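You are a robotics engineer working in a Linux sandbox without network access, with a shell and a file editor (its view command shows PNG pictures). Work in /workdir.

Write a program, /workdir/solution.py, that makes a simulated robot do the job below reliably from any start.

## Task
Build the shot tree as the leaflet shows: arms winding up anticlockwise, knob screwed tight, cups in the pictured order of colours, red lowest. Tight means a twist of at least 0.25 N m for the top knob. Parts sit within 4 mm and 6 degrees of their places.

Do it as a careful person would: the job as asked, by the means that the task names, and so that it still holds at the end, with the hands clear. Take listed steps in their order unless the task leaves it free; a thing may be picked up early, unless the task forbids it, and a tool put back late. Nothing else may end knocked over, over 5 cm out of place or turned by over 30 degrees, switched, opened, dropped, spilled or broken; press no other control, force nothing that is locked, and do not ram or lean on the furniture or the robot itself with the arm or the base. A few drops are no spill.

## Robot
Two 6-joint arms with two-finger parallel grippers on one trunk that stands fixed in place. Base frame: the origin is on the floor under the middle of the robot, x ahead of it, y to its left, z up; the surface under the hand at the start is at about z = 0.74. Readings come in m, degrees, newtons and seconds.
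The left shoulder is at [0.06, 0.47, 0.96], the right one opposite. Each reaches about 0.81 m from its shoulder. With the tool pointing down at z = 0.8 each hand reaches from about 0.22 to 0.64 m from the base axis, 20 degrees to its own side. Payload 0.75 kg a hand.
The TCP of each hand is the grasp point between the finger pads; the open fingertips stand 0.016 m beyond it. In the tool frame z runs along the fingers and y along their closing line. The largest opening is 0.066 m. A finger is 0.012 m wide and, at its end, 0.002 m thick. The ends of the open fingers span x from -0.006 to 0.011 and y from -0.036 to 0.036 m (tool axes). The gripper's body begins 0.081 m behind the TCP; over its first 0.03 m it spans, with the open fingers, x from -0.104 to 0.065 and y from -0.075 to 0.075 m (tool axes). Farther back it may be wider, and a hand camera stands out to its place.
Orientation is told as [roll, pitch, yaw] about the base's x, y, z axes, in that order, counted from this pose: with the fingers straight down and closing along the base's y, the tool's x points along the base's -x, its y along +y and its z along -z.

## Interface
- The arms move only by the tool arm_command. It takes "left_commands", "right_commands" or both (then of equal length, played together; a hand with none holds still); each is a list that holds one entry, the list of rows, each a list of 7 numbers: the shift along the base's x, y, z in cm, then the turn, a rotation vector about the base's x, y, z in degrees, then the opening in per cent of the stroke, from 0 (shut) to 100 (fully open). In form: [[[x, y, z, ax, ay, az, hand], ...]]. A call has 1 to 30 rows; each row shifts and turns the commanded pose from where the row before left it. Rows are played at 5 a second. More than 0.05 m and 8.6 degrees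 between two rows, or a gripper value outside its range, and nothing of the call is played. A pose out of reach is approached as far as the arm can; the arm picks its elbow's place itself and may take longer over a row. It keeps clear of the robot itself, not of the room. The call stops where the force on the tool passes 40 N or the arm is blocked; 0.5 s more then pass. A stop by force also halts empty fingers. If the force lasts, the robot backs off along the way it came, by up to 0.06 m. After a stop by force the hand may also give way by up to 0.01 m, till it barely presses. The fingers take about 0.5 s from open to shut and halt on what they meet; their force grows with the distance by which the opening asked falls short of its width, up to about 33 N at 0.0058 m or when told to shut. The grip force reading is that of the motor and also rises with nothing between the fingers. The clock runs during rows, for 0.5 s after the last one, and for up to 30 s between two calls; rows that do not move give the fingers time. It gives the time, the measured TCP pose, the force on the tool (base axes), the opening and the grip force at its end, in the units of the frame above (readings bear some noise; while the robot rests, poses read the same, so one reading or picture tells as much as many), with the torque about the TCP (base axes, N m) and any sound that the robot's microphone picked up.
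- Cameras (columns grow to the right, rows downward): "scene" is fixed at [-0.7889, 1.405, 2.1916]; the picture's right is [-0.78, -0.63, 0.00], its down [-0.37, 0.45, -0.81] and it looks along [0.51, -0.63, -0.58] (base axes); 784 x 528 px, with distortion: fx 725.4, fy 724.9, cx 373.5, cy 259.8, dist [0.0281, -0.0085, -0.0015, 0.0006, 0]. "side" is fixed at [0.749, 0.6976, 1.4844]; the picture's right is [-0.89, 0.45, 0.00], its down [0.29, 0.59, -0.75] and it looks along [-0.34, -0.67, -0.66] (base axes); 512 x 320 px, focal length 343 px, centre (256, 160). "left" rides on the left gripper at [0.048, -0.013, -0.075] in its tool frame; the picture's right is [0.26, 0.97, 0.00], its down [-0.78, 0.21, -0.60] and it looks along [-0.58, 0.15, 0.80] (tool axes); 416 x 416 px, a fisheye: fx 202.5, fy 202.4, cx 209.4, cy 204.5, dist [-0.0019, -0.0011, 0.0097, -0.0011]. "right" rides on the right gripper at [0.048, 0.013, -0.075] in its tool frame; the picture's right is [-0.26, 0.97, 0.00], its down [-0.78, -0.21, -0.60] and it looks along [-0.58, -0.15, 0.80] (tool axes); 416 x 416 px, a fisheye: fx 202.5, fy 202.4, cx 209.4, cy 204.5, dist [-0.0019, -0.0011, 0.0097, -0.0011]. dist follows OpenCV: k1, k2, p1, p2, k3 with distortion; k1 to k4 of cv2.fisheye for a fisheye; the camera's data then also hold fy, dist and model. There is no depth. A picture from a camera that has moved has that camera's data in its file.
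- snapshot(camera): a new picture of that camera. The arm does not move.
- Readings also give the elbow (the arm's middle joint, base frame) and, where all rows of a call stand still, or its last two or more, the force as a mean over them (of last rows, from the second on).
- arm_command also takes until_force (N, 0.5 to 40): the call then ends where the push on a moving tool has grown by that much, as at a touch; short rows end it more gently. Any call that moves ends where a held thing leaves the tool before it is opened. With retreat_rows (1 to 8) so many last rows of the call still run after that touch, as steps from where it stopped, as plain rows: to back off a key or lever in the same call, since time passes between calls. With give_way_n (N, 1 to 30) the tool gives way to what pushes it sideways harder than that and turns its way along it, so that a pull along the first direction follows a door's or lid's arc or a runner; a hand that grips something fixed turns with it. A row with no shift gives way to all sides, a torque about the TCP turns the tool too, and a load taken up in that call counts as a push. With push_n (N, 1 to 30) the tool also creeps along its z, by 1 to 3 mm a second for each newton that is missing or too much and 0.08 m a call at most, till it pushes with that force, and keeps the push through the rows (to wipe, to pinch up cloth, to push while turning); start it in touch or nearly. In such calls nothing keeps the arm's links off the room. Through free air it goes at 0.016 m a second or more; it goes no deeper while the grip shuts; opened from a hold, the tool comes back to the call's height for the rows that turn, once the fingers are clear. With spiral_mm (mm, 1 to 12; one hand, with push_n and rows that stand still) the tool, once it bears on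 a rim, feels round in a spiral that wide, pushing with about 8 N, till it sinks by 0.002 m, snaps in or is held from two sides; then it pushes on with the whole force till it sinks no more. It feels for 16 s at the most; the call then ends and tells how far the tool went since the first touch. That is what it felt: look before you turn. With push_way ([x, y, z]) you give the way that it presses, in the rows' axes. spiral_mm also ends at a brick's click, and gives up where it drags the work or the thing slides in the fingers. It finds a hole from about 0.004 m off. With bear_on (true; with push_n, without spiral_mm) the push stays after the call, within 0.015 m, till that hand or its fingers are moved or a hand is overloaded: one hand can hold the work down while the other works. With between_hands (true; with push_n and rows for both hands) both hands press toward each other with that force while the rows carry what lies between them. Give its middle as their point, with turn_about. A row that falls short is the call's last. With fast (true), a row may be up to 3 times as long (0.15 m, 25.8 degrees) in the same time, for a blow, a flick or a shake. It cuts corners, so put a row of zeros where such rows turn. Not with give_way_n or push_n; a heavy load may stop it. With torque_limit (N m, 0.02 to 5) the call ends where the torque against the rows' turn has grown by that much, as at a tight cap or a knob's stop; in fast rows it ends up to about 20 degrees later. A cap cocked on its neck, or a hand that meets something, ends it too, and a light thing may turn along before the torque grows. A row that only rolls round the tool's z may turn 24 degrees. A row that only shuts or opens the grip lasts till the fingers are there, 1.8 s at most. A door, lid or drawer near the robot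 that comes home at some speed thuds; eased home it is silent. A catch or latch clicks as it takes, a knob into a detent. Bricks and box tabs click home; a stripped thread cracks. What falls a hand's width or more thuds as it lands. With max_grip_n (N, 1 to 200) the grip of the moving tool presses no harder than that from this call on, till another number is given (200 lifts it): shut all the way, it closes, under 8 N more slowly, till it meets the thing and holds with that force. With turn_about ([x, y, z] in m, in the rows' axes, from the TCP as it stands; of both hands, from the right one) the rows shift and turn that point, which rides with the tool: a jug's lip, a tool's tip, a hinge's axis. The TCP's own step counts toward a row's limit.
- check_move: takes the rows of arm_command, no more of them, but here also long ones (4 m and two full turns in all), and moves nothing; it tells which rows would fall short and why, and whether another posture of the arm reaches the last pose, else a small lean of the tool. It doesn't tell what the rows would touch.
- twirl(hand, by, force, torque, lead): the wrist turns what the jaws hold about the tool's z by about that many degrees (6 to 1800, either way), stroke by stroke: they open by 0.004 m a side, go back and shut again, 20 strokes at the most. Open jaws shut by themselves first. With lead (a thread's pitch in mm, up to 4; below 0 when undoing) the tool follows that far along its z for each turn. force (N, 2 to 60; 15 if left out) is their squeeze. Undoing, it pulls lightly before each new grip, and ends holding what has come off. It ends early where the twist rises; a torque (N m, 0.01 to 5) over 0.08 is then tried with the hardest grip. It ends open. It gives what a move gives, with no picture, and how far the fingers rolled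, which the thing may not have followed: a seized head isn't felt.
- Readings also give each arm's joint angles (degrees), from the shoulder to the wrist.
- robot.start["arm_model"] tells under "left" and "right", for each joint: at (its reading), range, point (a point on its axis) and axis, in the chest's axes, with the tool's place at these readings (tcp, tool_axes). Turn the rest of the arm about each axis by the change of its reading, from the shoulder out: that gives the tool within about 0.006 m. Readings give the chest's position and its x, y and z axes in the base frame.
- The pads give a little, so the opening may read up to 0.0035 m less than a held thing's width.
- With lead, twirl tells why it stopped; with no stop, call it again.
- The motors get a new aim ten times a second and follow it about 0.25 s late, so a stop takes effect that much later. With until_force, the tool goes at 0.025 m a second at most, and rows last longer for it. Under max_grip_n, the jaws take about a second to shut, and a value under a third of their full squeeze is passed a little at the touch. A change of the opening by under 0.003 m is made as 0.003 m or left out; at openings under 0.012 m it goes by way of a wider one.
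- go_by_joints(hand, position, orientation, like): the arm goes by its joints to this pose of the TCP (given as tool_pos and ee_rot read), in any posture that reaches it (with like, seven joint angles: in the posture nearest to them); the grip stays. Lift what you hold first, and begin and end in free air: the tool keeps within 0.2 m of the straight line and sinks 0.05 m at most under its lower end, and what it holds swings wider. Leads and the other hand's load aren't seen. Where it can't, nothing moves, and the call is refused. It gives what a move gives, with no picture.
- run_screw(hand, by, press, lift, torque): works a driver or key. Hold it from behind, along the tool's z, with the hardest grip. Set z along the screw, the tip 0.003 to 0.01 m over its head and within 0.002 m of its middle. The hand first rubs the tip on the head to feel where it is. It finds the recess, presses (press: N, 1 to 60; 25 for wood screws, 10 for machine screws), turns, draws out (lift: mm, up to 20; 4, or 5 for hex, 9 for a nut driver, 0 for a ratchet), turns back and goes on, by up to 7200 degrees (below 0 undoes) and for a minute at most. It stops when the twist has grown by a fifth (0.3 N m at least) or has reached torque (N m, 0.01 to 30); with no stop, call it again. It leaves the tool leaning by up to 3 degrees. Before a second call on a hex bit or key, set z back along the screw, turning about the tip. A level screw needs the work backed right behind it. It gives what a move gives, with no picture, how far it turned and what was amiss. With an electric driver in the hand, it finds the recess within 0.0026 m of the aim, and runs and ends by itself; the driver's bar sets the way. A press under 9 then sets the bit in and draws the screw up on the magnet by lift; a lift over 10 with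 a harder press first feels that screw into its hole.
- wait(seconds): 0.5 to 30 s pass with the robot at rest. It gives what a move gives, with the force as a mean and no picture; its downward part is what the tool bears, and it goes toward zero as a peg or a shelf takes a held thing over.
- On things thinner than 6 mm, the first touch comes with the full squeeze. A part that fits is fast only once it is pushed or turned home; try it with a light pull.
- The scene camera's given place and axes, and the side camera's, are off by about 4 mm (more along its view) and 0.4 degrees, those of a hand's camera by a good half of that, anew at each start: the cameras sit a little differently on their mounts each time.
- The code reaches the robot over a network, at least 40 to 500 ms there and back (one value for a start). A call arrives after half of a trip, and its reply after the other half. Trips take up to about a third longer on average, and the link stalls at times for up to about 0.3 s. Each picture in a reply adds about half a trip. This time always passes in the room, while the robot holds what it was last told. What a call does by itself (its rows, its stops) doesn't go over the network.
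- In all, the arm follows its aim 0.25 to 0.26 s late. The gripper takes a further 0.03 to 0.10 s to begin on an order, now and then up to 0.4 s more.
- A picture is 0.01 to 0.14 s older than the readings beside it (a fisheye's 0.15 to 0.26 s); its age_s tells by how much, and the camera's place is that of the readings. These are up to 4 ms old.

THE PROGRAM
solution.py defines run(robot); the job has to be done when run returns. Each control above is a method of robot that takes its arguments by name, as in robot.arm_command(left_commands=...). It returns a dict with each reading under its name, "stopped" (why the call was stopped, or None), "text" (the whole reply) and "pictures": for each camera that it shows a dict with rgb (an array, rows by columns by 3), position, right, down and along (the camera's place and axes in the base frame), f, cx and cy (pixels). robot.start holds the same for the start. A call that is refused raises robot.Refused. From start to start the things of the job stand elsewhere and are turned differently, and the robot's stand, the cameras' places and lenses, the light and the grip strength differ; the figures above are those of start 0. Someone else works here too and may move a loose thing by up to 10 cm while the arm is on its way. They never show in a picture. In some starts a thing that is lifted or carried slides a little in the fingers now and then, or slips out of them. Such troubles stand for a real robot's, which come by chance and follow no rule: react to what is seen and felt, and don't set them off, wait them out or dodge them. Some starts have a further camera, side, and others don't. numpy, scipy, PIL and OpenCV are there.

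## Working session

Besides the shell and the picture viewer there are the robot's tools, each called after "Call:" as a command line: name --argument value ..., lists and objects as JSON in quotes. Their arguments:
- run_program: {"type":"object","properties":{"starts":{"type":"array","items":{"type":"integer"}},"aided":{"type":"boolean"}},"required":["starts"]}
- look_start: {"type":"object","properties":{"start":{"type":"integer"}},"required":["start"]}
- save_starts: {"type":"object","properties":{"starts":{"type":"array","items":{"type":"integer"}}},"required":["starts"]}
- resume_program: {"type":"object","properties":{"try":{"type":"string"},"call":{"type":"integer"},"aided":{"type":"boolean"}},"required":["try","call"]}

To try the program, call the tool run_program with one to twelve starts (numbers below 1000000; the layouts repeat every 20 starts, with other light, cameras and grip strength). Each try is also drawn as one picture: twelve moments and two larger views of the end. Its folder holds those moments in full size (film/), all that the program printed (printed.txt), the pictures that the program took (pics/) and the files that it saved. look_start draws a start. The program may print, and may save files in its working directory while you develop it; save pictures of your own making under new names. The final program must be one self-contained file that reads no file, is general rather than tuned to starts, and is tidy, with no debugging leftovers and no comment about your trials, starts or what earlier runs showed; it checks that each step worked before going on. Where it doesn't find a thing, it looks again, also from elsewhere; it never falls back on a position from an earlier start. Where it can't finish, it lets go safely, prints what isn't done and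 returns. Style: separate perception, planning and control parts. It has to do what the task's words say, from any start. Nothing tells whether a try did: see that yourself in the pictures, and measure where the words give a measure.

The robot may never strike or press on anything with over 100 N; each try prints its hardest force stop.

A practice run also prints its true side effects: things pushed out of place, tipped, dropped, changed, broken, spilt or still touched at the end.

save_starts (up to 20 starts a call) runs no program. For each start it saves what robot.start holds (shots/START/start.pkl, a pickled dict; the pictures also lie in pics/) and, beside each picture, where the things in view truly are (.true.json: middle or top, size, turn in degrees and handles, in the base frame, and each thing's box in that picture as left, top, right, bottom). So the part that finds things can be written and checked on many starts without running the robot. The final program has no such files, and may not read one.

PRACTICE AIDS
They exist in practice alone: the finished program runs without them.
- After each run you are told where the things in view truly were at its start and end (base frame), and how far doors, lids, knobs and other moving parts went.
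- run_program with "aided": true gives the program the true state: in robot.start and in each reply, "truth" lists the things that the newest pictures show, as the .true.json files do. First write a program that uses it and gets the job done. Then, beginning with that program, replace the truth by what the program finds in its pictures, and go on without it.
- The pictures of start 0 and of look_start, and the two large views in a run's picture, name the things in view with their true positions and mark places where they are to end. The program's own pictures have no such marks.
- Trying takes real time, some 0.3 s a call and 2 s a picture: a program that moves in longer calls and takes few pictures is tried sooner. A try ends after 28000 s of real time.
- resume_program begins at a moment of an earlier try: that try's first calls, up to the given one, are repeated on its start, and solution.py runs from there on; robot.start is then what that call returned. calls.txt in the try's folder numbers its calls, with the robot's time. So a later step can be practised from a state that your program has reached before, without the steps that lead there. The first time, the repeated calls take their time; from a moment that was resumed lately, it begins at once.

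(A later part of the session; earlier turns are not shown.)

```bash
cd /workdir; cat src/d_control.py; cat src/e_handling.py
```

```text
# ======================================================================================================
# Control
# ======================================================================================================

JOINT_SAG = np.array([0, 2.3, 1.3, 7, 7, 0]) * DEG  # per metre of gravity lever
JOINT_FRICTION = np.array([0.16, 0.5, 0.4, 0.16, 0.27, 0.25]) * DEG
LOADED_FRICTION = np.array([0, 1.15, 0, 0, 0, 0]) * DEG  # per metre of gravity lever
ROW_SHIFT, ROW_TURN, ROWS_PER_CALL = 0.049, 8.5 * DEG, 30


def tool_reading(side, reply):
    R = Rotation.from_euler("xyz", reply[side + "_ee_rot"], degrees=True).as_matrix() @ FINGERS_DOWN
    return pose(R, np.array(reply[side + "_tool_pos"]) - TABLE_HEIGHT * UP)


class Limb:
    """One robot arm. It follows paths of joint readings and makes up for the joints' sag and friction."""

    def __init__(self, robot, side):
        self.robot, self.side = robot, side
        self.take(robot.start)
        self.command = self.q - self.sag(self.q)
        self.opening = STROKE

    def take(self, reply):
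        self.q = inverse(self.side, tool_reading(self.side, reply))
        self.width = reply[self.side + "_grip_width"]
        self.force = np.array(reply[self.side + "_ft_force"])
        self.torque = np.array(reply[self.side + "_ft_torque"])
        self.stopped = reply.get("stopped")

    def sag(self, q):
        return JOINT_SAG * gravity_levers(self.side, q)

    def play(self, commands, openings=None, **options):
        """Sends one row for each joint command, or several where the step is too long for one."""
        openings = np.broadcast_to(self.opening if openings is None else openings, len(commands))
        poses = forward(self.side, np.vstack([self.command, commands]))[2]
        rows = []
        for before, after, opening in zip(poses, poses[1:], openings):
            shift = after[:3, 3] - before[:3, 3]
            turn = Rotation.from_matrix(after[:3, :3] @ before[:3, :3].T).as_rotvec()
            n = int(max(np.linalg.norm(shift) / ROW_SHIFT, np.linalg.norm(turn) / ROW_TURN)) + 1
            rows += [np.r_[shift * 100 / n, turn / DEG / n, 100 * min(opening / STROKE, 1)].tolist()] * n
        self.command, self.opening = commands[-1], float(openings[-1])
        for first in range(0, len(rows), ROWS_PER_CALL):
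            call = {self.side + "_commands": [rows[first:first + ROWS_PER_CALL]]}
            self.take(self.robot.arm_command(**call, **options))
            if self.stopped:
                self.command = self.q
                break

    def follow(self, path, openings=None, touching=False, **options):
        """Goes through joint readings, one a row, and comes to rest at the last."""
        levers = gravity_levers(self.side, path)
        friction = JOINT_FRICTION + LOADED_FRICTION * np.abs(levers)
        plain = path - JOINT_SAG * levers
        commands, last, way = [], self.q, np.zeros(6)
        for q, command, lag in zip(path, plain, friction):
            moving = np.abs(q - last) > 0.04 * DEG
            way, last = np.where(moving, np.sign(q - last), way), np.where(moving, q, last)
            commands.append(command + way * lag)
        if openings is not None:
            openings = np.pad(np.broadcast_to(openings, len(path)), (0, 2), mode="edge")
        self.play(np.array(commands + [commands[-1], plain[-1]]), openings, **options)
        if not touching and not self.stopped:
            self.command = self.command + 0.5 * (self.q - path[-1])

    def travel(self, waypoints, opening=None):
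        """Goes straight in joint space from one waypoint to the next, easing in and out of each."""
        path, start = [], self.q
        for end in waypoints:
            tools = forward(self.side, np.linspace(start, end, 9))[2]
            length = np.linalg.norm(np.diff(tools[:, :3, 3], axis=0), axis=1).sum()
            rows = int(max(length / 0.03, np.abs(end - start).max() / (6 * DEG))) + 2
            path.append(start + np.outer(eased(rows), end - start))
            start = end
        self.follow(np.vstack(path), opening)

    def grip(self, opening, squeeze=None):
        options = {} if squeeze is None else {"max_grip_n": squeeze}
        self.play(np.array([self.command] * 2), opening, **options)


# ======================================================================================================
# Handling: looking, picking and placing, each checked by sight
# ======================================================================================================

SQUEEZE = {"arm": 200, "cup": 9, "knob": 200}  # N; 200 is the hardest grip
JUST_GRASPED = spread((1.2, 0.8, 1.2), (1.5, 2.5, 2))  # in the tool's frame


class Hands:
    """Both robot arms with their cameras, working on the map."""

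    def __init__(self, robot):
        self.robot = robot
        self.limbs = {side: Limb(robot, side) for side in SIDES}
        self.world = Map({side: invert(tool_reading(side, robot.start)) @ camera_reading(robot.start["pictures"][side])
                          for side in SIDES})
        self.planner = Planner(self.world)
        self.active = "right"  # the other arm is parked

    def held(self, side):
        return next((body for body in self.world.bodies if body.holder == side), None)

    def picture(self, side):
        limb, picture = self.limbs[side], self.robot.snapshot(camera=side)["pictures"][side]
        return View(side, picture, self.world.mounts[side], limb.q, limb.width)

    def look(self, side):
        """Corrects the map by a new picture; parts that are gone from their places count as lost."""
        view = self.picture(side)
        for body in self.world.observe(view):
            if body.holder not in SIDES and not (body.holder and body.shape is ARM) and body.shape is not TREE:
                body.lost = True
        trace("look", view)
        return view

    def arrived(self, side):
        """Notes the end of a move, and makes sure that it was not stopped and that the hand has not lost its part."""
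        limb, body = self.limbs[side], self.held(side)
        self.world.move(side, limb.q)
        if body:
            self.world.loosen(body, spread(0.15, 0.25))
            if limb.width < 0.02:
                body.holder, body.local, body.lost = None, flat_pose(*self.world.pose(body)[:2, 3]), True
                raise Trouble(f"the {body.name} slipped out of the {side} hand")
        if limb.stopped:
            raise Trouble(f"the {side} arm was stopped: {limb.stopped}")

    def travel(self, side, q, opening=None):
        """Goes to a posture by a free way, once the other arm is parked."""
        if side != self.active:
            self.travel(self.active, mirrored(self.active, PARK))
            self.active = side
        limb, body, load = self.limbs[side], self.held(side), None
        if body:
            load = balls_of(body.shape)
            load[:, :3] = moved(body.local, load[:, :3])
        limb.travel(self.planner.room(side, [body]).route(limb.q, q, max(limb.width, opening or 0), load), opening)
        self.arrived(side)
        trace("travel", side, limb.q - q)

    def trace_path(self, side, tools, **options):
        """Follows tool poses, one a row."""
        limb = self.limbs[side]
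        path = self.world.readings(side, tools)
        if np.abs(np.diff(np.vstack([limb.q, path]), axis=0)).max() > 40 * DEG:
            raise Trouble(f"the {side} wrist cannot follow")
        limb.follow(path, **options)
        self.arrived(side)
        trace("path", side, tools[-1])

    def glide(self, side, T, pace=0.012, turn_pace=4 * DEG, **options):
        """Takes the tool straight to a pose."""
        start = self.world.tool(side)
        distance, angle = apart(start, T)
        self.trace_path(side, between(start, T, eased(int(max(distance / pace, angle / turn_pace)) + 1)), **options)

    def tool_for(self, body, T):
        return T @ invert(body.local)

    def align(self, side, aim, tolerance, tries=4):
        """Looks and corrects until the tool is at aim(). tolerance: level distance, height and angle."""
        for left in range(tries, -1, -1):
            self.look(side)
            now, wanted = self.world.tool(side), aim()
            off = moved(now, PINCH[None])[0] - moved(wanted, PINCH[None])[0]
            error = np.array([np.hypot(*off[:2]), abs(off[2]), apart(now, wanted)[1]])
            trace("align", error)
            if (error < tolerance).all() or not left:
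                return (error / tolerance).max()
            self.glide(side, wanted)

    def rise(self, side, height=LIFT):
        self.glide(side, raised(self.world.tool(side), height))

    def reach(self, body, side, grasp, lift=LIFT, place=None):
        """Brings the open fingers round a part, or round the pose place() that the part is near to."""
        world = self.world
        trace("step", "reach", body.name, side, grasp)

        def aim():
            return (place() if place else world.pose(body)) @ grasp["tool"]

        planned = aim()
        self.travel(side, world.readings(side, raised(planned, lift)), opening_for(grasp["width"]))
        self.look(side)
        body.lost |= body.holder is None and not body.seen
        shift = apart(planned, aim())[0]
        if body.lost or shift > 0.015:
            raise Trouble(f"the {body.name} is not where it was")
        if shift > 0.003 and np.isinf(self.planner.room(side, [body]).rate(aim()[None], self.limbs[side].width, lift)[0]):
            raise Trouble(f"no room to take the {body.name}")
        self.glide(side, aim())
        if self.align(side, aim, (0.0015, 0.002, 3 * DEG), 3) > 2.5 or body.lost:
            raise Trouble(f"cannot get the fingers round the {body.name}")

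    def pick(self, body, side, grasp):
        world, limb = self.world, self.limbs[side]
        self.reach(body, side, grasp)
        limb.grip(0, SQUEEZE[body.shape.name])
        trace("grip", limb.width, grasp["width"])
        if abs(limb.width + 0.001 - grasp["width"]) > 0.005:
            world.loosen(body, world.shove(body))
            raise Trouble(f"missed the {body.name}")
        local = invert(world.tool(side)) @ world.pose(body)
        local[1, 3] -= moved(local @ grasp["tool"], PINCH[None])[0, 1]
        to_part = adjoint(invert(pose(p=-PINCH) @ local))
        world.put(body, local, to_part @ JUST_GRASPED @ to_part.T, side)
        self.rise(side)

    def carry(self, body, side, T):
        """Takes a held part to a pose in free air, and sees how it lies in the hand before and after."""
        self.look(side)
        q = self.world.readings(side, self.tool_for(body, T))
        if not ((q > JOINT_MIN - 3 * DEG) & (q < JOINT_MAX + 3 * DEG)).all():
            raise Trouble(f"the {body.name} has slid too far in the fingers")
        self.travel(side, q)
        self.look(side)
        if not body.seen:
            raise Trouble(f"cannot make out the {body.name} in the hand")

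    def let_go(self, body, side, local, doubt, holder=None):
        limb = self.limbs[side]
        limb.grip(opening_for(limb.width))
        self.world.move(side, limb.q)
        self.world.put(body, local, doubt, holder)

    def put_down(self, body, side, T):
        """Sets a held part on the table."""
        trace("step", "put down", body.name, side, T[:3, 3])
        self.carry(body, side, raised(T, LIFT))
        self.glide(side, self.tool_for(body, raised(T, 0.004)))
        self.look(side)
        self.glide(side, self.tool_for(body, raised(T, -0.001)), pace=0.003, touching=True)
        at = self.world.pose(body)
        if tilt_of(T) < 0.1:
            self.let_go(body, side, flat_pose(*at[:2, 3], yaw_of(at)), ON_TABLE)
        else:
            self.let_go(body, side, at, spread(4, 6))
        self.rise(side)
        self.look(side)
        body.lost |= not body.seen

    def shift(self, body, leg):
        self.pick(body, leg.side, leg.grasp)
        self.put_down(body, leg.side, leg.pose)
        self.find_lost()

    def bring(self, body, grasps, goal):
        """Gets a part into a hand that can take it to a goal, by way of the table if need be. Gives that move."""
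        for stops in range(3):
            move = self.planner.direct(body, grasps, goal)
            if move.cost > EASY * (1 + stops):
                leg = self.planner.relay(body, grasps, goal)
                trace("step", "relay", move.cost, leg.cost)
                if leg.cost + 2 < move.cost:
                    self.shift(body, leg)
                    continue
            if move.side:
                self.pick(body, move.side, move.grasp)
                return move
            break
        raise Trouble(f"no way to take the {body.name} to its place")

    def view_from_above(self, point, distance, steepness, count):
        """Yields views of a point from different directions, with the arm at work if it can."""
        taken = []
        for side in sorted(SIDES, key=lambda s: s != self.active):
            for q, azimuth in zip(*self.planner.viewpoints(side, point, distance, steepness)):
                if len(taken) < count and all(abs(wrap(azimuth - other)) > 50 * DEG for other in taken):
                    taken.append(azimuth)
                    self.travel(side, q, STROKE)
                    yield self.look(side)

    def look_around(self, point):
        """Yields views, first of the table near a point and then of all of it."""
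        yield from self.view_from_above(point, 0.3, 65 * DEG, 3)
        for side in sorted(SIDES, key=lambda s: s != self.active):
            for q in SURVEY:
                self.travel(side, mirrored(side, q), STROKE)
                yield self.look(side)

    def find_lost(self):
        """Searches until no part counts as lost."""
        for body in self.world.bodies:
            if body.lost:
                trace("step", "search", body.name)
                views = []
                for view in self.look_around(self.world.pose(body)[:3, 3]):
                    views.append(view)
                    if len(views) > 1 and find_again(self.world, views[-3:], body):
                        self.planner.extent.include(body)
                        break
                else:
                    raise Trouble(f"cannot find the {body.name}")

    def free_hands(self):
        """After trouble: puts down what a hand still holds and lifts the hand clear."""
        side = self.active
        limb, body = self.limbs[side], self.held(side)
        if body is None and limb.opening == 0:
            limb.grip(opening_for(max(limb.width, 0.035)))
        self.world.move(side, limb.q)
        if self.planner.room(side).clearance(limb.q[None], limb.width)[0] < 0.015:
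            self.rise(side, 0.04)
        if body:
            self.look(side)
            T = self.planner.way_down(body, side, np.array((invert(body.local), limb.width, 0), Grasp))
            if T is None:
                raise Trouble(f"nowhere to put the {body.name} down")
            self.put_down(body, side, T)

    def withdraw(self):
        """Leaves both hands empty and parked, as far as that can be done."""
        limb = self.limbs[self.active]
        for _ in range(3):
            try:
                self.free_hands()
                return self.travel(self.active, mirrored(self.active, PARK))
            except (Trouble, self.robot.Refused) as trouble:
                print("While withdrawing:", trouble)
        limb.grip(opening_for(limb.width))
```

```bash
cd /workdir; cat src/f_job.py
```

```text
# ======================================================================================================
# The job
# ======================================================================================================

OVER_STUD = STUD_TOP + 0.014
ON_POST = POST_SHOULDER - 0.006  # a ring whose bottom is down to this height is past the post's taper
SEATED = spread(0.25, (0.4, 0.6, 2))
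ON_STUD, KNOB_HOME = 0.2093, FIRST_SEAT + 8 * RING_HEIGHT  # the knob's bottom at both ends of the thread
STARTING_TURN, KNOB_LIFT = 55 * DEG, 0.025
# Twists in N m, as read. They leave room for the joints' friction over the 0.25 N m that are asked for.
TIGHT, TIGHT_IF_LASTING = 0.45, 0.35
CUP_LIFT = 0.035
MOST_STEPS, MOST_TRIES = 70, 8


class Job:
    def __init__(self, robot):
        self.hands = Hands(robot)
        self.world, self.planner = self.hands.world, self.hands.planner
        self.tree = self.knob = None
        self.arms, self.cups, self.stack = [], [], []
        self.tight = False
        self.cleared = Counter()

    def on_post(self, height, yaw=0.0):
        return self.world.pose(self.tree) @ flat_pose(0, 0, yaw, height)

    def in_tree(self, body):
        return invert(self.world.pose(self.tree)) @ self.world.pose(body)

    def jolted(self, shift, turn):
        """The tree has been touched, so it and its arms may have moved by some mm and degrees."""
        self.world.loosen(self.tree, spread((shift, shift, 0), (0, 0, turn)))
        for arm in self.stack:
            self.world.loosen(arm, spread(0, (0, 0, turn)))

    # ---- Getting to know the robot and the table ----

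    def survey(self):
        hands, world = self.hands, self.world
        for side, limb in hands.limbs.items():
            start = forward(side, limb.q)[2]
            up = inverse(side, raised(start, max(0.31 - start[2, 3], 0)))
            limb.travel([up] if side == "right" else [up, mirrored(side, PARK)])
        views = []
        for side, limb in hands.limbs.items():
            for q in SURVEY:
                limb.travel([mirrored(side, q)])
                views.append(hands.picture(side))
            if side == "right":
                limb.travel([PARK])
        hands.active = "left"
        calibrate_roughly(world, views)
        rough = world.doubt.copy()
        find_parts(world, views)
        for view in views:
            world.observe(view)
        self.tree, self.knob = world.bodies[0], world.bodies[-1]
        self.arms = [body for body in world.bodies if body.shape is ARM]
        self.cups = sorted((b for b in world.bodies if b.shape is CUP), key=lambda b: COLOUR_ORDER.index(b.colour))
        for body in world.bodies:
            self.planner.extent.include(body)
        world.move("right", hands.limbs["right"].q)
        if self.tree.lost:
            raise Trouble("cannot find the base with the post")
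        close = list(hands.view_from_above(self.on_post(0.185)[:3, 3], 0.13, 45 * DEG, 3))
        self.tree.local = flat_pose(*self.tree.local[:2, 3], post_yaw(world, close, self.tree))
        world.doubt = rough
        for body in world.bodies:
            if not body.lost:
                world.put(body, flat_pose(*body.local[:2, 3], yaw_of(body.local)), ON_TABLE)
        for view in views + close:
            world.observe(view)
        for side, limb in hands.limbs.items():
            world.move(side, limb.q)
        hands.find_lost()
        turn = flat_pose(0, 0, self.planner.tree_turn(self.tree, self.cups))
        world.put(self.tree, self.tree.local @ turn, spread((1, 1, 0.1), (0.05, 0.05, 0.7)))
        trace("step", "tree", self.tree.local[:2, 3] * 1000, yaw_of(self.tree.local) / DEG)

    def task_for(self, body):
        """The grasps with which a part can be set in its place, and that place."""
        if body.shape is ARM:
            level = len(self.stack)
            lowest = max(seat(level)[2, 3], 0.165)
            return THREADING_GRASPS, Goal(self.on_post(lowest, level * FACET)[None], OVER_STUD - lowest)
        if body.shape is KNOB:
            return SCREWING_GRASPS, Goal(all_round(self.on_post(ON_STUD)), KNOB_LIFT, clockwise(STARTING_TURN))
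        level = self.cups.index(body)
        arm = self.stack[level].local if level < len(self.stack) else seat(level)
        return GRASPS["cup"], Goal(all_round(self.on_post(0) @ arm @ IN_DISH), CUP_LIFT)

    def remoteness(self, body):
        """Level distance from the post's axis to a part."""
        balls = balls_of(body.shape)
        return (np.linalg.norm(moved(self.in_tree(body), balls[:, :3])[:, :2], axis=1) - balls[:, 3]).min()

    def clear_away(self, body):
        """Takes a part to a place on the table where it is out of the way and easy to get at."""
        self.cleared[body] += 1
        leg = self.planner.relay(body, *self.task_for(body))
        if leg.side is None:
            raise Trouble(f"no way to clear the {body.name} away")
        self.hands.shift(body, leg)

    def uncover(self, body):
        for blocker in self.planner.blockers(body):
            if self.cleared[blocker] < 3:
                self.clear_away(blocker)

    def make_room(self):
        """Clears away the parts that the tree would grow into or shut in."""
        for body in self.world.loose():
            too_near = body.shape is not ARM and self.remoteness(body) < CROWN
            if self.cleared[body] < 3 and (too_near or self.planner.shut_in(body)):
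                self.uncover(body)
                self.clear_away(body)

    def fetch(self, body):
        self.uncover(body)
        return self.hands.bring(body, *self.task_for(body))

    # ---- Arms ----

    def mount_arm(self):
        """Puts the next arm on the post."""
        def effort(arm):
            direct, access = self.planner.direct(arm, *self.task_for(arm)), self.planner.access(arm)
            return min(direct.cost, 4 + access.cost) + 8 * min(self.remoteness(arm), 0.25)

        self.make_room()
        level = len(self.stack)
        arm = min((arm for arm in self.arms if arm not in self.stack), key=effort)
        side = self.fetch(arm).side
        self.thread(arm, side, level * FACET)
        self.lower(arm, side, level)
        if not arm.sliding:
            for below in range(level + 1):
                self.straighten(below)

    def thread(self, arm, side, yaw):
        """Works a held arm's ring over the post's taper."""
        hands = self.hands
        trace("step", "thread", len(self.stack))

        def aim(height, off=np.eye(4)):
            return hands.tool_for(arm, self.on_post(height, yaw) @ off)

        hands.carry(arm, side, self.on_post(OVER_STUD, yaw))
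        for attempt in range(6):
            hands.glide(side, aim(POST_TOP + 0.003), pace=0.008)
            hands.align(side, lambda: aim(POST_TOP + 0.003), (0.0008, 0.002, 0.8 * DEG))
            heights = np.r_[np.linspace(POST_TOP, ON_POST, 6), np.full(4 + 2 * attempt, ON_POST)]
            size = np.sin(np.linspace(0, np.pi, len(heights))) * attempt
            hands.trace_path(side, np.array([
                aim(height, flat_pose(0.5 * MM * s * np.cos(1.3 * k), 0.5 * MM * s * np.sin(1.3 * k),
                                      0.7 * DEG * s * np.sin(0.9 * k)))
                for k, (height, s) in enumerate(zip(heights, size))]), touching=True)
            self.jolted(0.2, 0.2)
            hands.look(side)
            trace("step", "threaded?", attempt, to_twist(invert(flat_pose(0, 0, yaw)) @ self.in_tree(arm)) / np.r_[[MM] * 3, [DEG] * 3])
            if self.in_tree(arm)[2, 3] < POST_SHOULDER - 0.0025:
                return
            hands.rise(side, 0.01)
        hands.rise(side, 0.03)
        raise Trouble("the ring does not go on the post")

    def lower(self, arm, side, level):
        """Guides a threaded arm down as far as the hand can follow; from there it slides home by itself."""
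        hands, limb = self.hands, self.hands.limbs[side]
        home = seat(level)[2, 3]
        heights = np.linspace(ON_POST - 0.005, home - 0.001, 40)
        tools = hands.tool_for(arm, raised(self.on_post(0, level * FACET), heights))
        q = self.world.readings(side, tools)
        free = within_limits(q) & (self.planner.room(side, [arm]).clearance(q, opening_for(limb.width)) > 0.003)
        last = max(np.argmin(np.r_[free, False]) - 1, 0)
        self.stack.append(arm)
        try:
            hands.glide(side, tools[last], pace=0.006, touching=True)
            for press in (0.002, 0.005, 0.01, None) if free.all() else ():
                hands.look(side)
                trace("step", "seat", self.in_tree(arm)[2, 3] - home)
                if self.in_tree(arm)[2, 3] < home + 0.0015 or press is None:
                    break
                hands.glide(side, hands.tool_for(arm, self.on_post(home - press, level * FACET)), touching=True)
        finally:
            seated = self.in_tree(arm)[2, 3] < home + 0.0025
            hands.let_go(arm, side, seat(level), SEATED, self.tree)
        for below in [arm] if not seated else self.stack:
            below.sliding = not seated
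        hands.rise(side, OVER_STUD - heights[last])
        self.jolted(0.4, 0.4)
        trace("step", "released at", heights[last], seated)

    def straighten(self, level):
        """Takes a seated arm to the middle of its play on the post, by shutting the fingers round its dish."""
        hands, arm = self.hands, self.stack[level]
        off = yaw_of(invert(seat(level)) @ arm.local)
        unsure = np.sqrt(self.world.doubt[arm.slot, arm.slot][5, 5])
        trace("step", "straight?", level, off / DEG, unsure / DEG)
        if abs(off) < 1.5 * DEG:
            return

        def place():
            return self.on_post(0) @ seat(level)

        cost, side, grasp, _ = self.planner.direct(arm, STRAIGHTENING_GRASPS, Goal(place()[None], CUP_LIFT), False)
        if cost > 4:
            return
        hands.reach(arm, side, grasp, CUP_LIFT, place)
        hands.limbs[side].grip(0, 4)
        hands.let_go(arm, side, seat(level), SEATED, self.tree)
        for above in self.stack[level + 1:]:
            above.local = flat_pose(0, 0, -off) @ above.local
            self.world.loosen(above, spread(0, (0, 0, 2)))
        hands.rise(side, CUP_LIFT)
        self.jolted(0.3, 0.3)
        hands.look(side)
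        trace("step", "straightened", np.array([yaw_of(invert(seat(k)) @ a.local) / DEG for k, a in enumerate(self.stack)]))

    # ---- Knob ----

    def start_knob(self):
        """Stands the knob on the stud and turns it until the thread holds it."""
        hands, knob = self.hands, self.knob
        self.tight = False
        _, side, _, planned = self.fetch(knob)
        yaw = yaw_of(invert(self.on_post(0)) @ planned)

        def aim(height, turn=0.0):
            return hands.tool_for(knob, self.on_post(height, yaw - turn))

        hands.carry(knob, side, self.on_post(OVER_STUD + 0.005, yaw))
        for attempt in range(4):
            hands.glide(side, aim(STUD_TOP + 0.003), pace=0.008)
            hands.align(side, lambda: aim(STUD_TOP + 0.003), (0.0006, 0.002, 1 * DEG), 6)
            pressed = ON_STUD - 0.001 * attempt
            hands.glide(side, aim(pressed), pace=0.002, touching=True)
            hands.trace_path(side, np.array([aim(pressed, turn) for turn in STARTING_TURN * eased(16)]), touching=True)
            self.jolted(0.3, 0.2)
            hands.look(side)
            down = self.in_tree(knob)[2, 3]
            hands.glide(side, aim(down + 0.004, STARTING_TURN), pace=0.002, touching=True)
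            hands.look(side)
            trace("step", "knob on?", down, self.in_tree(knob)[:3, 3] * 1000)
            if self.in_tree(knob)[2, 3] < min(down, ON_STUD + 0.001) + 0.001:
                hands.glide(side, aim(down, STARTING_TURN), touching=True)
                hands.let_go(knob, side, flat_pose(0, 0, 0, down), spread((0.1, 0.1, 0.7), 0.2), self.tree)
                return hands.rise(side, KNOB_LIFT)
            hands.rise(side, 0.006)
        hands.rise(side, 0.02)
        raise Trouble("the knob's thread does not take")

    def screw_knob(self):
        """Turns the knob down in strokes about the post until it is tight."""
        hands, knob = self.hands, self.knob
        moves = {arc: self.planner.direct(knob, SCREWING_GRASPS, Goal(
            self.world.pose(knob)[None], KNOB_LIFT, clockwise(arc)), False) for arc in DEG * np.array([40, 60, 80, 100])}
        arc = min(moves, key=lambda arc: moves[arc].cost + 250 * DEG / arc)
        _, side, grasp, _ = moves[arc]
        trace("step", "arc", arc / DEG, [round(m.cost, 1) for m in moves.values()])
        if side is None:
            raise Trouble("no hand can turn the knob")

        def aim(turn=0.0):
            return self.world.pose(knob) @ flat_pose(0, 0, -turn, -THREAD_PITCH * turn / (2 * np.pi)) @ grasp["tool"]

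        hands.reach(knob, side, grasp, KNOB_LIFT)
        limb, resists = hands.limbs[side], False
        for _ in range(int(9 * 2 * np.pi / arc)):
            limb.grip(0, SQUEEZE["knob"])
            if not resists:
                path = np.array([aim(turn) for turn in arc * eased(int(arc / (5 * DEG)))])
                limb.follow(self.world.readings(side, path), touching=True, torque_limit=0.15)
                resists = bool(limb.stopped) or limb.torque[2] > 0.2
                trace("step", "stroke", limb.stopped, limb.force, limb.torque, limb.width)
            else:
                resists = self.tighten(side, aim, arc)
            limb.grip(opening_for(2 * KNOB_RADIUS))
            self.world.move(side, limb.q)
            knob.local = raised(knob.local, -THREAD_PITCH * arc / (2 * np.pi))
            self.world.loosen(knob, spread((0, 0, 0.25), 0))
            self.jolted(0.5, 0.4)
            hands.glide(side, aim(), turn_pace=7 * DEG)
            hands.align(side, aim, (0.0012, 0.0015, 3 * DEG), 0 if self.tight else 3)
            trace("step", "knob at", knob.local[2, 3] * 1000, "tree", self.tree.local[:2, 3] * 1000, yaw_of(self.tree.local) / DEG)
            if self.tight or knob.lost:
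                break
        hands.rise(side, KNOB_LIFT)
        self.tight &= knob.local[2, 3] < KNOB_HOME + 0.003
        if not self.tight:
            raise Trouble("the knob is not down and tight")

    def tighten(self, side, aim, arc):
        """Turns the gripped knob in small steps, reading the twist after each. Tells whether it resists."""
        turn, twists = 0.0, [0.0] * 5
        while turn < arc and not self.tight:
            turn += (8 if twists[-1] < 0.2 else 3) * DEG
            self.hands.glide(side, aim(turn), touching=True)
            twists.append(self.hands.limbs[side].torque[2])
            self.tight = np.mean(twists[-2:]) > TIGHT or np.mean(twists[-5:]) > TIGHT_IF_LASTING
        trace("step", "twists", np.array(twists[5:]), turn / DEG)
        return np.mean(twists[-3:]) > 0.1

    # ---- Cups ----

    def in_dish(self, level):
        """Pose of a level's cup, from its place in the dish."""
        return invert(self.world.pose(self.stack[level]) @ IN_DISH) @ self.world.pose(self.cups[level])

    def is_set(self, level):
        cup, off = self.cups[level], self.in_dish(level)
        return not cup.lost and np.hypot(*off[:2, 3]) < 0.0035 and abs(off[2, 3]) < 0.003 and tilt_of(off) < 5 * DEG

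    def set_cup(self, level):
        hands, cup, arm = self.hands, self.cups[level], self.stack[level]
        _, side, _, planned = self.fetch(cup)
        place = IN_DISH @ flat_pose(0, 0, yaw_of(invert(self.world.pose(arm)) @ planned))

        def aim(height):
            return hands.tool_for(cup, self.world.pose(arm) @ raised(place, height))

        over_rim = DISH_HEIGHT - DISH_FLOOR + 0.005
        hands.carry(cup, side, self.world.pose(arm) @ raised(place, CUP_LIFT))
        for _ in range(4):
            hands.glide(side, aim(over_rim), pace=0.008)
            hands.align(side, lambda: aim(over_rim), (0.001, 0.0025, 1.5 * DEG))
            hands.glide(side, aim(-0.001), pace=0.003, touching=True)
            self.jolted(0.1, 0.1)
            hands.look(side)
            trace("step", "cup in?", self.in_dish(level)[:3, 3] * 1000, tilt_of(self.in_dish(level)) / DEG)
            if self.in_dish(level)[2, 3] < 0.004:
                break
        else:
            hands.rise(side, CUP_LIFT)
            raise Trouble(f"the {cup.name} does not go into its dish")
        hands.let_go(cup, side, place, spread((1.2, 1.2, 0.7), 1), arm)
        hands.rise(side, CUP_LIFT)
        hands.look(side)
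        cup.lost |= not cup.seen
        trace("step", "cup set", self.in_dish(level)[:3, 3] * 1000, tilt_of(self.in_dish(level)) / DEG)

    # ---- The whole ----

    def to_do(self):
        """The steps that are still open, in their order, each with what it is to bring about."""
        steps = [(f"arm {level + 1} on the post", self.mount_arm) for level in range(len(self.stack), 8)]
        if self.knob.holder is not self.tree:
            steps.append(("knob on the stud", self.start_knob))
        if self.knob.holder is not self.tree or not self.tight:
            steps.append(("knob tight", self.screw_knob))
        return steps + [(f"{cup.name} in its dish", partial(self.set_cup, level)) for level, cup in enumerate(self.cups)
                        if level >= len(self.stack) or not self.is_set(level)]

    def inspect(self):
        """Looks at the whole tree once more, and gives the steps that turn out to be open."""
        for _ in self.hands.view_from_above(self.on_post(0.12)[:3, 3], 0.3, 55 * DEG, 2):
            trace("step", "inspect", [b.name for b in self.world.bodies if not b.seen])
        trace("step", "final", np.array([yaw_of(invert(seat(k)) @ a.local) / DEG for k, a in enumerate(self.stack)]), np.array([np.hypot(*self.in_dish(k)[:2, 3]) * 1000 for k in range(8)]))
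        return self.to_do()

    def build(self):
        hands, before, in_vain = self.hands, np.inf, 0
        self.survey()
        for _ in range(MOST_STEPS):
            steps = self.to_do() or self.inspect()
            before, in_vain = len(steps), 0 if len(steps) < before else in_vain + 1
            if not steps or in_vain >= MOST_TRIES:
                break
            try:
                hands.free_hands()
                hands.find_lost()
                for name, step in self.to_do()[:1]:
                    trace("step", "=====", name)
                    step()
            except Trouble as trouble:
                trace("step", "TROUBLE", trouble)
                print("Setback:", trouble)
                self.planner.shunned[hands.active].append(self.world.tool(hands.active))


def run(robot):
    job = Job(robot)
    trace("job", job)
    try:
        job.build()
    except (Trouble, robot.Refused) as trouble:
        print("Stopping:", trouble)
    job.hands.withdraw()
    undone = [name for name, _ in job.to_do()] if job.knob else ["the whole tree"]
    print("Not done: " + ", ".join(undone) if undone else "The shot tree is built.")
```

```bash
cd /workdir; sed -n 1,330p src/b_perception.py
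```

```text
# ======================================================================================================
# Perception: pictures
# ======================================================================================================

# Middle and half width of each colour's hues, in degrees.
HUES = {"red": (359, 10), "orange": (19, 10), "gold": (44, 17), "yellow": (53, 10), "green": (118, 25),
        "teal": (178, 18), "blue": (226, 16), "purple": (268, 18), "pink": (332, 14)}
WORK_AREA = np.array([(0.2, -0.62), (0.86, 0.62)])


def camera_reading(picture):
    u, _, v = np.linalg.svd(np.array([picture["right"], picture["down"], picture["along"]], float).T)
    return pose(u @ v, np.array(picture["position"]) - TABLE_HEIGHT * UP)


def ramp(value, start, end):
    return np.clip((value - start) / (end - start), 0, 1)


def sample(image, pixels):
    """Values of an image at pixels[..., 2]; zero outside it."""
    flat = np.asarray(pixels, np.float32).reshape(len(pixels), -1, 2)
    values = cv2.remap(image, flat, None, cv2.INTER_LINEAR, borderValue=0)
    return values.reshape(pixels.shape[:-1] + image.shape[2:])


def on_level(origin, directions, height):
    """Where rays meet a level plane; rays that miss it end far away."""
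    return origin + directions * ((height - origin[2]) / np.minimum(directions[..., 2:], -0.01))


def in_work_area(points, margin=0.0):
    return ((points[..., :2] > WORK_AREA[0] - margin) & (points[..., :2] < WORK_AREA[1] + margin)).all(-1)


class View:
    """A picture of a hand's fisheye camera, with the joint readings and the opening that go with it."""

    def __init__(self, side, picture, mount, q, opening):
        self.side, self.q = side, q
        self.focal = np.array([picture["f"], picture["fy"]])
        self.middle = np.array([picture["cx"], picture["cy"]])
        self.bend = np.r_[picture["dist"][::-1], 1]
        self.read = self.camera = forward(side, q)[2] @ mount  # the map corrects the camera's pose
        self.size = picture["rgb"].shape[:2]
        self.clear = self.unhidden(invert(mount), opening)
        light = (picture["rgb"] / np.float32(255)) ** 2.2
        self.light = light / self.table_colour(light)
        self.tone = self.light ** (1 / 2.2)
        self.hsv = cv2.cvtColor(cv2.GaussianBlur(self.tone, (0, 0), 0.6), cv2.COLOR_RGB2HSV)
        dx, dy = (cv2.Sobel(self.tone, cv2.CV_32F, *order, scale=1 / 8) for order in ((1, 0), (0, 1)))
        self.slopes = np.dstack([(dx * dx).mean(2), 2 * (dx * dy).mean(2), (dy * dy).mean(2)])
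        self.likenesses = {}

    def distorted(self, angle):
        return angle * np.polyval(self.bend, angle ** 2)

    def project(self, points):
        """Pixels of points given in the camera's frame."""
        off_axis = np.hypot(points[..., 0], points[..., 1]) + 1e-12
        scale = self.distorted(np.arctan2(off_axis, points[..., 2])) / off_axis
        return self.middle + self.focal * points[..., :2] * scale[..., None]

    def rays(self, pixels):
        flat = (pixels - self.middle) / self.focal
        off_axis = np.linalg.norm(flat, axis=-1, keepdims=True) + 1e-12
        angles = np.linspace(0, 1.55, 200)
        angle = np.interp(off_axis, self.distorted(angles), angles)
        return np.concatenate([flat * np.sin(angle) / off_axis, np.cos(angle)], -1)

    def unhidden(self, from_tool, opening):
        """Mask of the pixels inside the lens's circle that the hand itself does not cover."""
        mask = np.zeros(self.size, np.uint8)
        cv2.circle(mask, tuple(int(c) for c in self.middle), int(1.13 * self.focal[0]), 1, -1)
        mask[int(self.middle[1] + 0.88 * self.focal[1]):] = 0
        for piece, sign in itertools.product(FINGER_OUTLINE, (1, -1)):
            piece = (piece + (0, opening / 2, 0)) * (1, sign, 1)
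            self.paint(mask, moved(from_tool, np.linspace(piece[:, None], piece[None], 7).reshape(-1, 3)), 0)
        return cv2.erode(mask, np.ones((7, 7), np.uint8), borderValue=0).astype(np.float32)

    def paint(self, mask, points, value):
        cv2.fillConvexPoly(mask, cv2.convexHull(self.project(points).round().astype(np.int32)), value)

    def table_colour(self, light):
        rows, columns = np.nonzero(self.clear[::4, ::4])
        spots = on_level(self.read[:3, 3], self.rays(4.0 * np.c_[columns, rows]) @ self.read[:3, :3].T, 0)
        colours = light[::4, ::4][rows, columns]
        on_table = in_work_area(spots, -0.08)
        colours = colours[on_table] if on_table.sum() > 200 else colours
        low, high = np.percentile(colours.min(1), (50, 90))
        return np.median(colours[(colours.min(1) >= low) & (colours.min(1) <= high)], 0) + np.float32(1e-3)

    def likeness(self, colour):
        """For each pixel, from 0 to 1, how much it looks like a part of that colour."""
        if colour not in self.likenesses:
            hue, saturation, value = np.moveaxis(self.hsv, 2, 0)
            if colour == "dark":
                like = ramp(value, 0.62, 0.42) * ramp(saturation * value, 0.2, 0.12)
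            else:
                middle, width = HUES[colour]
                like = ramp(np.abs(wrap(hue - middle, 360)), width + 3, width - 3)
                like = like * ramp(saturation, 0.15, 0.35) * ramp(value, 0.08, 0.16)
                if colour == "gold":
                    like = np.maximum(like, ramp(value, 1.15, 1.25))
            self.likenesses[colour] = like.astype(np.float32)
        return self.likenesses[colour]


# ======================================================================================================
# Perception: fitting a part's edges to a picture
# ======================================================================================================

# points and normals in the part's frame; outer tells the outline from creases.
Edges = namedtuple("Edges", "points normals outer")
# information and evidence: normal equations of the twist; quality: share of the outline that was found.
Fit = namedtuple("Fit", "twist information evidence quality surprise")


def along_edges(starts, ends, eye, step):
    """Points a given angle apart on a chain of straight edges, with normals square to the line of sight."""
    lengths = np.linalg.norm(unit(starts - eye) - unit(ends - eye), axis=1) + 1e-9
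    reached = np.r_[0, np.cumsum(lengths)]
    places = np.arange(step / 2, reached[-1], step)
    k = np.searchsorted(reached, places) - 1
    near, far = np.linalg.norm(starts[k] - eye, axis=1), np.linalg.norm(ends[k] - eye, axis=1)
    share = (places - reached[k]) / lengths[k]
    points = starts[k] + (ends - starts)[k] * (share * near / (share * near + (1 - share) * far))[:, None]
    return points, unit(np.cross((ends - starts)[k], points - eye))


def edges_of(shape, eye, step):
    """The edges of a part that show from an eye in its frame."""
    def rim(piece):
        rays = unit(piece - eye)
        axis = unit(rays.mean(0))
        right = unit(np.cross(axis, (0.3, 0.5, 0.8)))
        flat = rays @ np.c_[right, np.cross(axis, right)] / np.maximum(rays @ axis, 1e-3)[:, None]
        corners = piece[cv2.convexHull((1000 * flat).astype(np.float32), returnPoints=False)[:, 0]]
        return corners, np.roll(corners, -1, 0)

    def depth(points, loop):
        return -(unit(points - eye) @ unit(np.cross(loop[1] - loop[0], loop[0] - eye)).T).max(1)

    found = []
    loops = [(layer, rim(piece)) for layer, pieces in enumerate(shape.layers) for piece in pieces]
    for layer, loop in loops:
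        points, normals = along_edges(*loop, eye, step)
        keep = np.ones(len(points), bool)
        for other_layer, other in loops:
            if other is not loop and other_layer >= layer:
                keep &= depth(points, other) < -step / 2
        found.append((points[keep], normals[keep], np.ones(keep.sum(), bool)))
    mouths = [rim(mouth) for mouth in shape.hole]
    for loop, other in zip(mouths, mouths[::-1]):
        points, normals = along_edges(*loop, eye, step)
        keep = depth(points, other) > step / 2
        found.append((points[keep], -normals[keep], np.ones(keep.sum(), bool)))
    facing = (unit(eye - shape.creases[:, :1]) * shape.creases[:, 2:]).sum(2).min(1) > 0.09
    if facing.any() and np.linalg.norm(shape.creases[:, 0] - eye, axis=1).min() < 0.2:
        points, normals = along_edges(shape.creases[facing, 0], shape.creases[facing, 1], eye, step)
        found.append((points, normals, np.zeros(len(points), bool)))
    return Edges(*map(np.concatenate, zip(*found)))


def project_edges(view, T, edges):
    """Pixels and normals of edges for a pose T in the camera's frame, and the pixels' change with its twist."""
    points = moved(T, edges.points)
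    pixels = view.project(points)
    by_shift = np.stack([view.project(points + 1e-5 * axis) - pixels for axis in T[:3, :3].T], 2) / 1e-5
    normals = unit((by_shift @ edges.normals[:, :, None])[..., 0])
    return pixels, normals, np.concatenate([by_shift, np.cross(edges.points[:, None], by_shift)], 2)


def search_pose(view, T, edges, likeness, doubt):
    """The twist, within a covariance, that lays the edges best on the picture, by ever closer sampling."""
    some = slice(None, None, len(edges.points) // 120 + 1)
    edges = Edges(*(field[some] for field in edges))
    pixels, normals, change = project_edges(view, T, edges)
    across = (normals[:, :, None] * change).sum(1)
    products = np.c_[normals[:, 0] ** 2, normals.prod(1), normals[:, 1] ** 2]
    random = np.random.default_rng(0)
    stiffness = np.linalg.inv(doubt)
    middle, scatter = np.zeros(6), doubt
    for _ in range(6):
        blur = np.sqrt(((across @ scatter) * across).sum(1).mean())
        if blur < 0.7:
            break
        twists = middle + random.standard_normal((300, 6)) @ np.linalg.cholesky(scatter).T
        twists[0] = middle
        tried = pixels + np.moveaxis(change @ twists.T, 2, 0)
        reach = np.clip(0.6 * blur, 1.5, 5) * normals
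        step = sample(likeness, tried - reach) - sample(likeness, tried + reach)
        slope = np.sqrt(np.maximum((sample(view.slopes, tried) * products).sum(2), 0))
        score = (step * edges.outer + np.minimum(slope / 0.07, 1)).mean(1)
        score -= 0.008 * ((twists @ stiffness) * twists).sum(1)
        best = twists[np.argsort(-score)[:20]]
        middle, scatter = best[:10].mean(0), np.cov(best.T) + 0.03 * scatter
    return middle


def find_edges(view, pixels, normals, outer, likeness, reach):
    """Offsets along the normals to the likeliest edge in the picture, and how plain each one is (0 to 1)."""
    offsets = np.arange(-reach - 1.5, reach + 1.6, 0.5)
    lines = pixels[:, None] + normals[:, None] * offsets[:, None]
    aside = 0.8 * (normals[:, ::-1] * (1, -1))[:, None]
    light = (sample(view.light, lines + aside) + sample(view.light, lines - aside)) / 2
    slope = np.linalg.norm(light[:, 1:-3] + light[:, :-4] - light[:, 3:-1] - light[:, 4:], axis=2)
    before, peak, after = slope[:, :-2], slope[:, 1:-1], slope[:, 2:]
    tone, like = light ** (1 / 2.2), sample(likeness, lines)
    plain = ramp(np.linalg.norm(tone[:, :-6] - tone[:, 6:], axis=2), 0.04, 0.25) * (peak >= before) * (peak > after)
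    expected = 1 + 0.6 * outer[:, None] * (like[:, :-6] - like[:, 6:])
    k = np.argmax(plain * expected * np.exp(-0.5 * (offsets[3:-3] / reach) ** 2), 1)
    before, peak, after, plain = (a[np.arange(len(k)), k] for a in (before, peak, after, plain))
    return offsets[3:-3][k] + 0.25 * (before - after) / np.minimum(before - 2 * peak + after, -1e-6), plain


def fit_pose(view, T, edges, likeness, doubt):
    """Fits the twist of a part whose pose T in the camera's frame is known up to a covariance."""
    twist = np.r_[search_pose(view, T, edges, likeness, doubt), 0]  # the last entry widens the outline
    stiffness = np.diag(np.r_[np.zeros(6), 1 / 0.3 ** 2])
    stiffness[:6, :6] = np.linalg.inv(doubt)
    for reach in (3.0, 2.0, 1.5):
        pixels, normals, change = project_edges(view, T @ from_twist(twist[:6]), edges)
        offsets, plain = find_edges(view, pixels, normals, edges.outer, likeness, reach)
        A = np.c_[(normals[:, :, None] * change).sum(1), edges.outer]
        target = offsets + A[:, :6] @ twist[:6]
        for _ in range(4):
            miss = target - A @ twist
            weighted = A.T * plain / (1 + (3 * miss / reach) ** 2) ** 2 / 0.45 ** 2
            twist = np.linalg.solve(weighted @ A + stiffness, weighted @ target)
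    H, b = weighted @ A, weighted @ target
    widening = H[:6, 6] / (H[6, 6] + stiffness[6, 6])
    quality = np.mean(((np.abs(miss) < 1) & (plain > 0.3))[edges.outer])
    return Fit(twist[:6], H[:6, :6] - np.outer(widening, H[6, :6]), b[:6] - widening * b[6], quality,
               twist @ stiffness @ twist)


# ======================================================================================================
# Perception: the map
# ======================================================================================================

# What sets a robot arm's true pose apart from its readings: joint offsets, joint flex per lever, the twist of
# its stand, a slack that changes with the posture and the twist of its camera.
OFFSETS, FLEX, STAND, SLACK, MOUNT = range(5)
CALIBRATION_DOUBT = [np.eye(6) * (3 * DEG) ** 2, np.diag((np.array([0.01, 2, 2, 7, 7, 0.01]) * DEG) ** 2),
                     spread(6, 0.1), spread(1.0, 0.25), spread(2.5, 0.25)]
MOST_BODIES = 18


class Body:
    """A part on the map. Its pose is kept in the frame of its holder: None, a side's hand or the tree."""

    def __init__(self, shape, colour, number):
        self.shape, self.colour = shape, colour
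        self.slot = slice(60 + 6 * number, 66 + 6 * number)
        self.name = f"{colour} {shape.name}" if shape is CUP else shape.name
        self.holder, self.local = None, np.eye(4)
        self.lost = self.seen = self.sliding = False


class Drums:
    """The cylinders that fill some parts, for tests of what they hide and of what touches them."""

    def __init__(self, placed):
        rows = [np.r_[moved(T, np.array([[x, 0, (bottom + top) / 2]]))[0], T[:3, 2], (top - bottom) / 2, radius, bore]
                for shape, T in placed for x, bottom, top, radius, bore in shape.drums]
        rows = np.reshape(rows, (-1, 9))
        self.middle, self.axis = rows[:, :3], rows[:, 3:6]
        self.half, self.radius, self.bore = rows[:, 6:].T

    def split(self, points):
        offset = points[..., None, :] - self.middle
        along = (offset * self.axis).sum(-1)
        return along, offset - along[..., None] * self.axis

    def hide(self, points, eye, margin):
        (start, off_start), (end, off_end) = self.split(points), self.split(eye)
        rise, run = end - start + 1e-9, off_end - off_start
        first, last = np.sort(np.clip([(-self.half - start) / rise, (self.half - start) / rise], 0, 1), 0)
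        nearest = np.clip(-(off_start * run).sum(-1) / ((run * run).sum(-1) + 1e-12), first, last)
        entering, passing, leaving = (np.linalg.norm(off_start + t[..., None] * run, axis=-1)
                                      for t in (first, nearest, last))
        through_bore = np.maximum(entering, leaving) < self.bore - margin
        return ((last > first) & (passing < self.radius + margin) & ~through_bore).any(1)

    def distance(self, points, limit=0.08):
        """From each point to the nearest drum, up to a limit; below zero inside one."""
        flat = points.reshape(-1, 3)
        result = np.full(len(flat), limit)
        bounds = np.hypot(self.half, self.radius) + limit
        squared = (flat ** 2).sum(1)[:, None] + (self.middle ** 2).sum(1) - flat @ (2 * self.middle.T)
        point, drum = np.nonzero(squared < bounds ** 2)
        along = ((flat[point] - self.middle[drum]) * self.axis[drum]).sum(1)
        out = np.sqrt(np.maximum(squared[point, drum] - along ** 2, 0)) - self.radius[drum]
        above = np.abs(along) - self.half[drum]
        gap = np.hypot(np.maximum(out, 0), np.maximum(above, 0)) + np.minimum(np.maximum(out, above), 0)
        np.minimum.at(result, point, gap)
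        return result.reshape(points.shape[:-1])


class Map:
    """A Kalman filter over the calibration of both robot arms and the poses of all parts."""

    def __init__(self, mounts):
        self.mounts = mounts
        self.calibration = {side: np.zeros((5, 6)) for side in SIDES}
        self.posture = {side: np.zeros(6) for side in SIDES}
        self.bodies = []
        self.doubt = np.zeros((60 + 6 * MOST_BODIES,) * 2)
        for side, (term, doubt) in itertools.product(SIDES, enumerate(CALIBRATION_DOUBT)):
            self.doubt[self.slot(side, term), self.slot(side, term)] = doubt

    @staticmethod
    def slot(side, term):
        first = 15 * (SIDES[side] + 1) + 6 * term
        return slice(first, first + 6)

    def true_joints(self, side, q):
        terms = self.calibration[side]
        return q + terms[OFFSETS] + terms[FLEX] * gravity_levers(side, q)

    def tool(self, side, q=None):
        """True pose of the tool at joint readings q, by default at the present ones."""
        terms = self.calibration[side]
        nominal = forward(side, self.true_joints(side, self.posture[side] if q is None else q))[2]
        return from_twist(terms[STAND]) @ nominal @ from_twist(terms[SLACK])

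    def camera(self, side, q=None):
```

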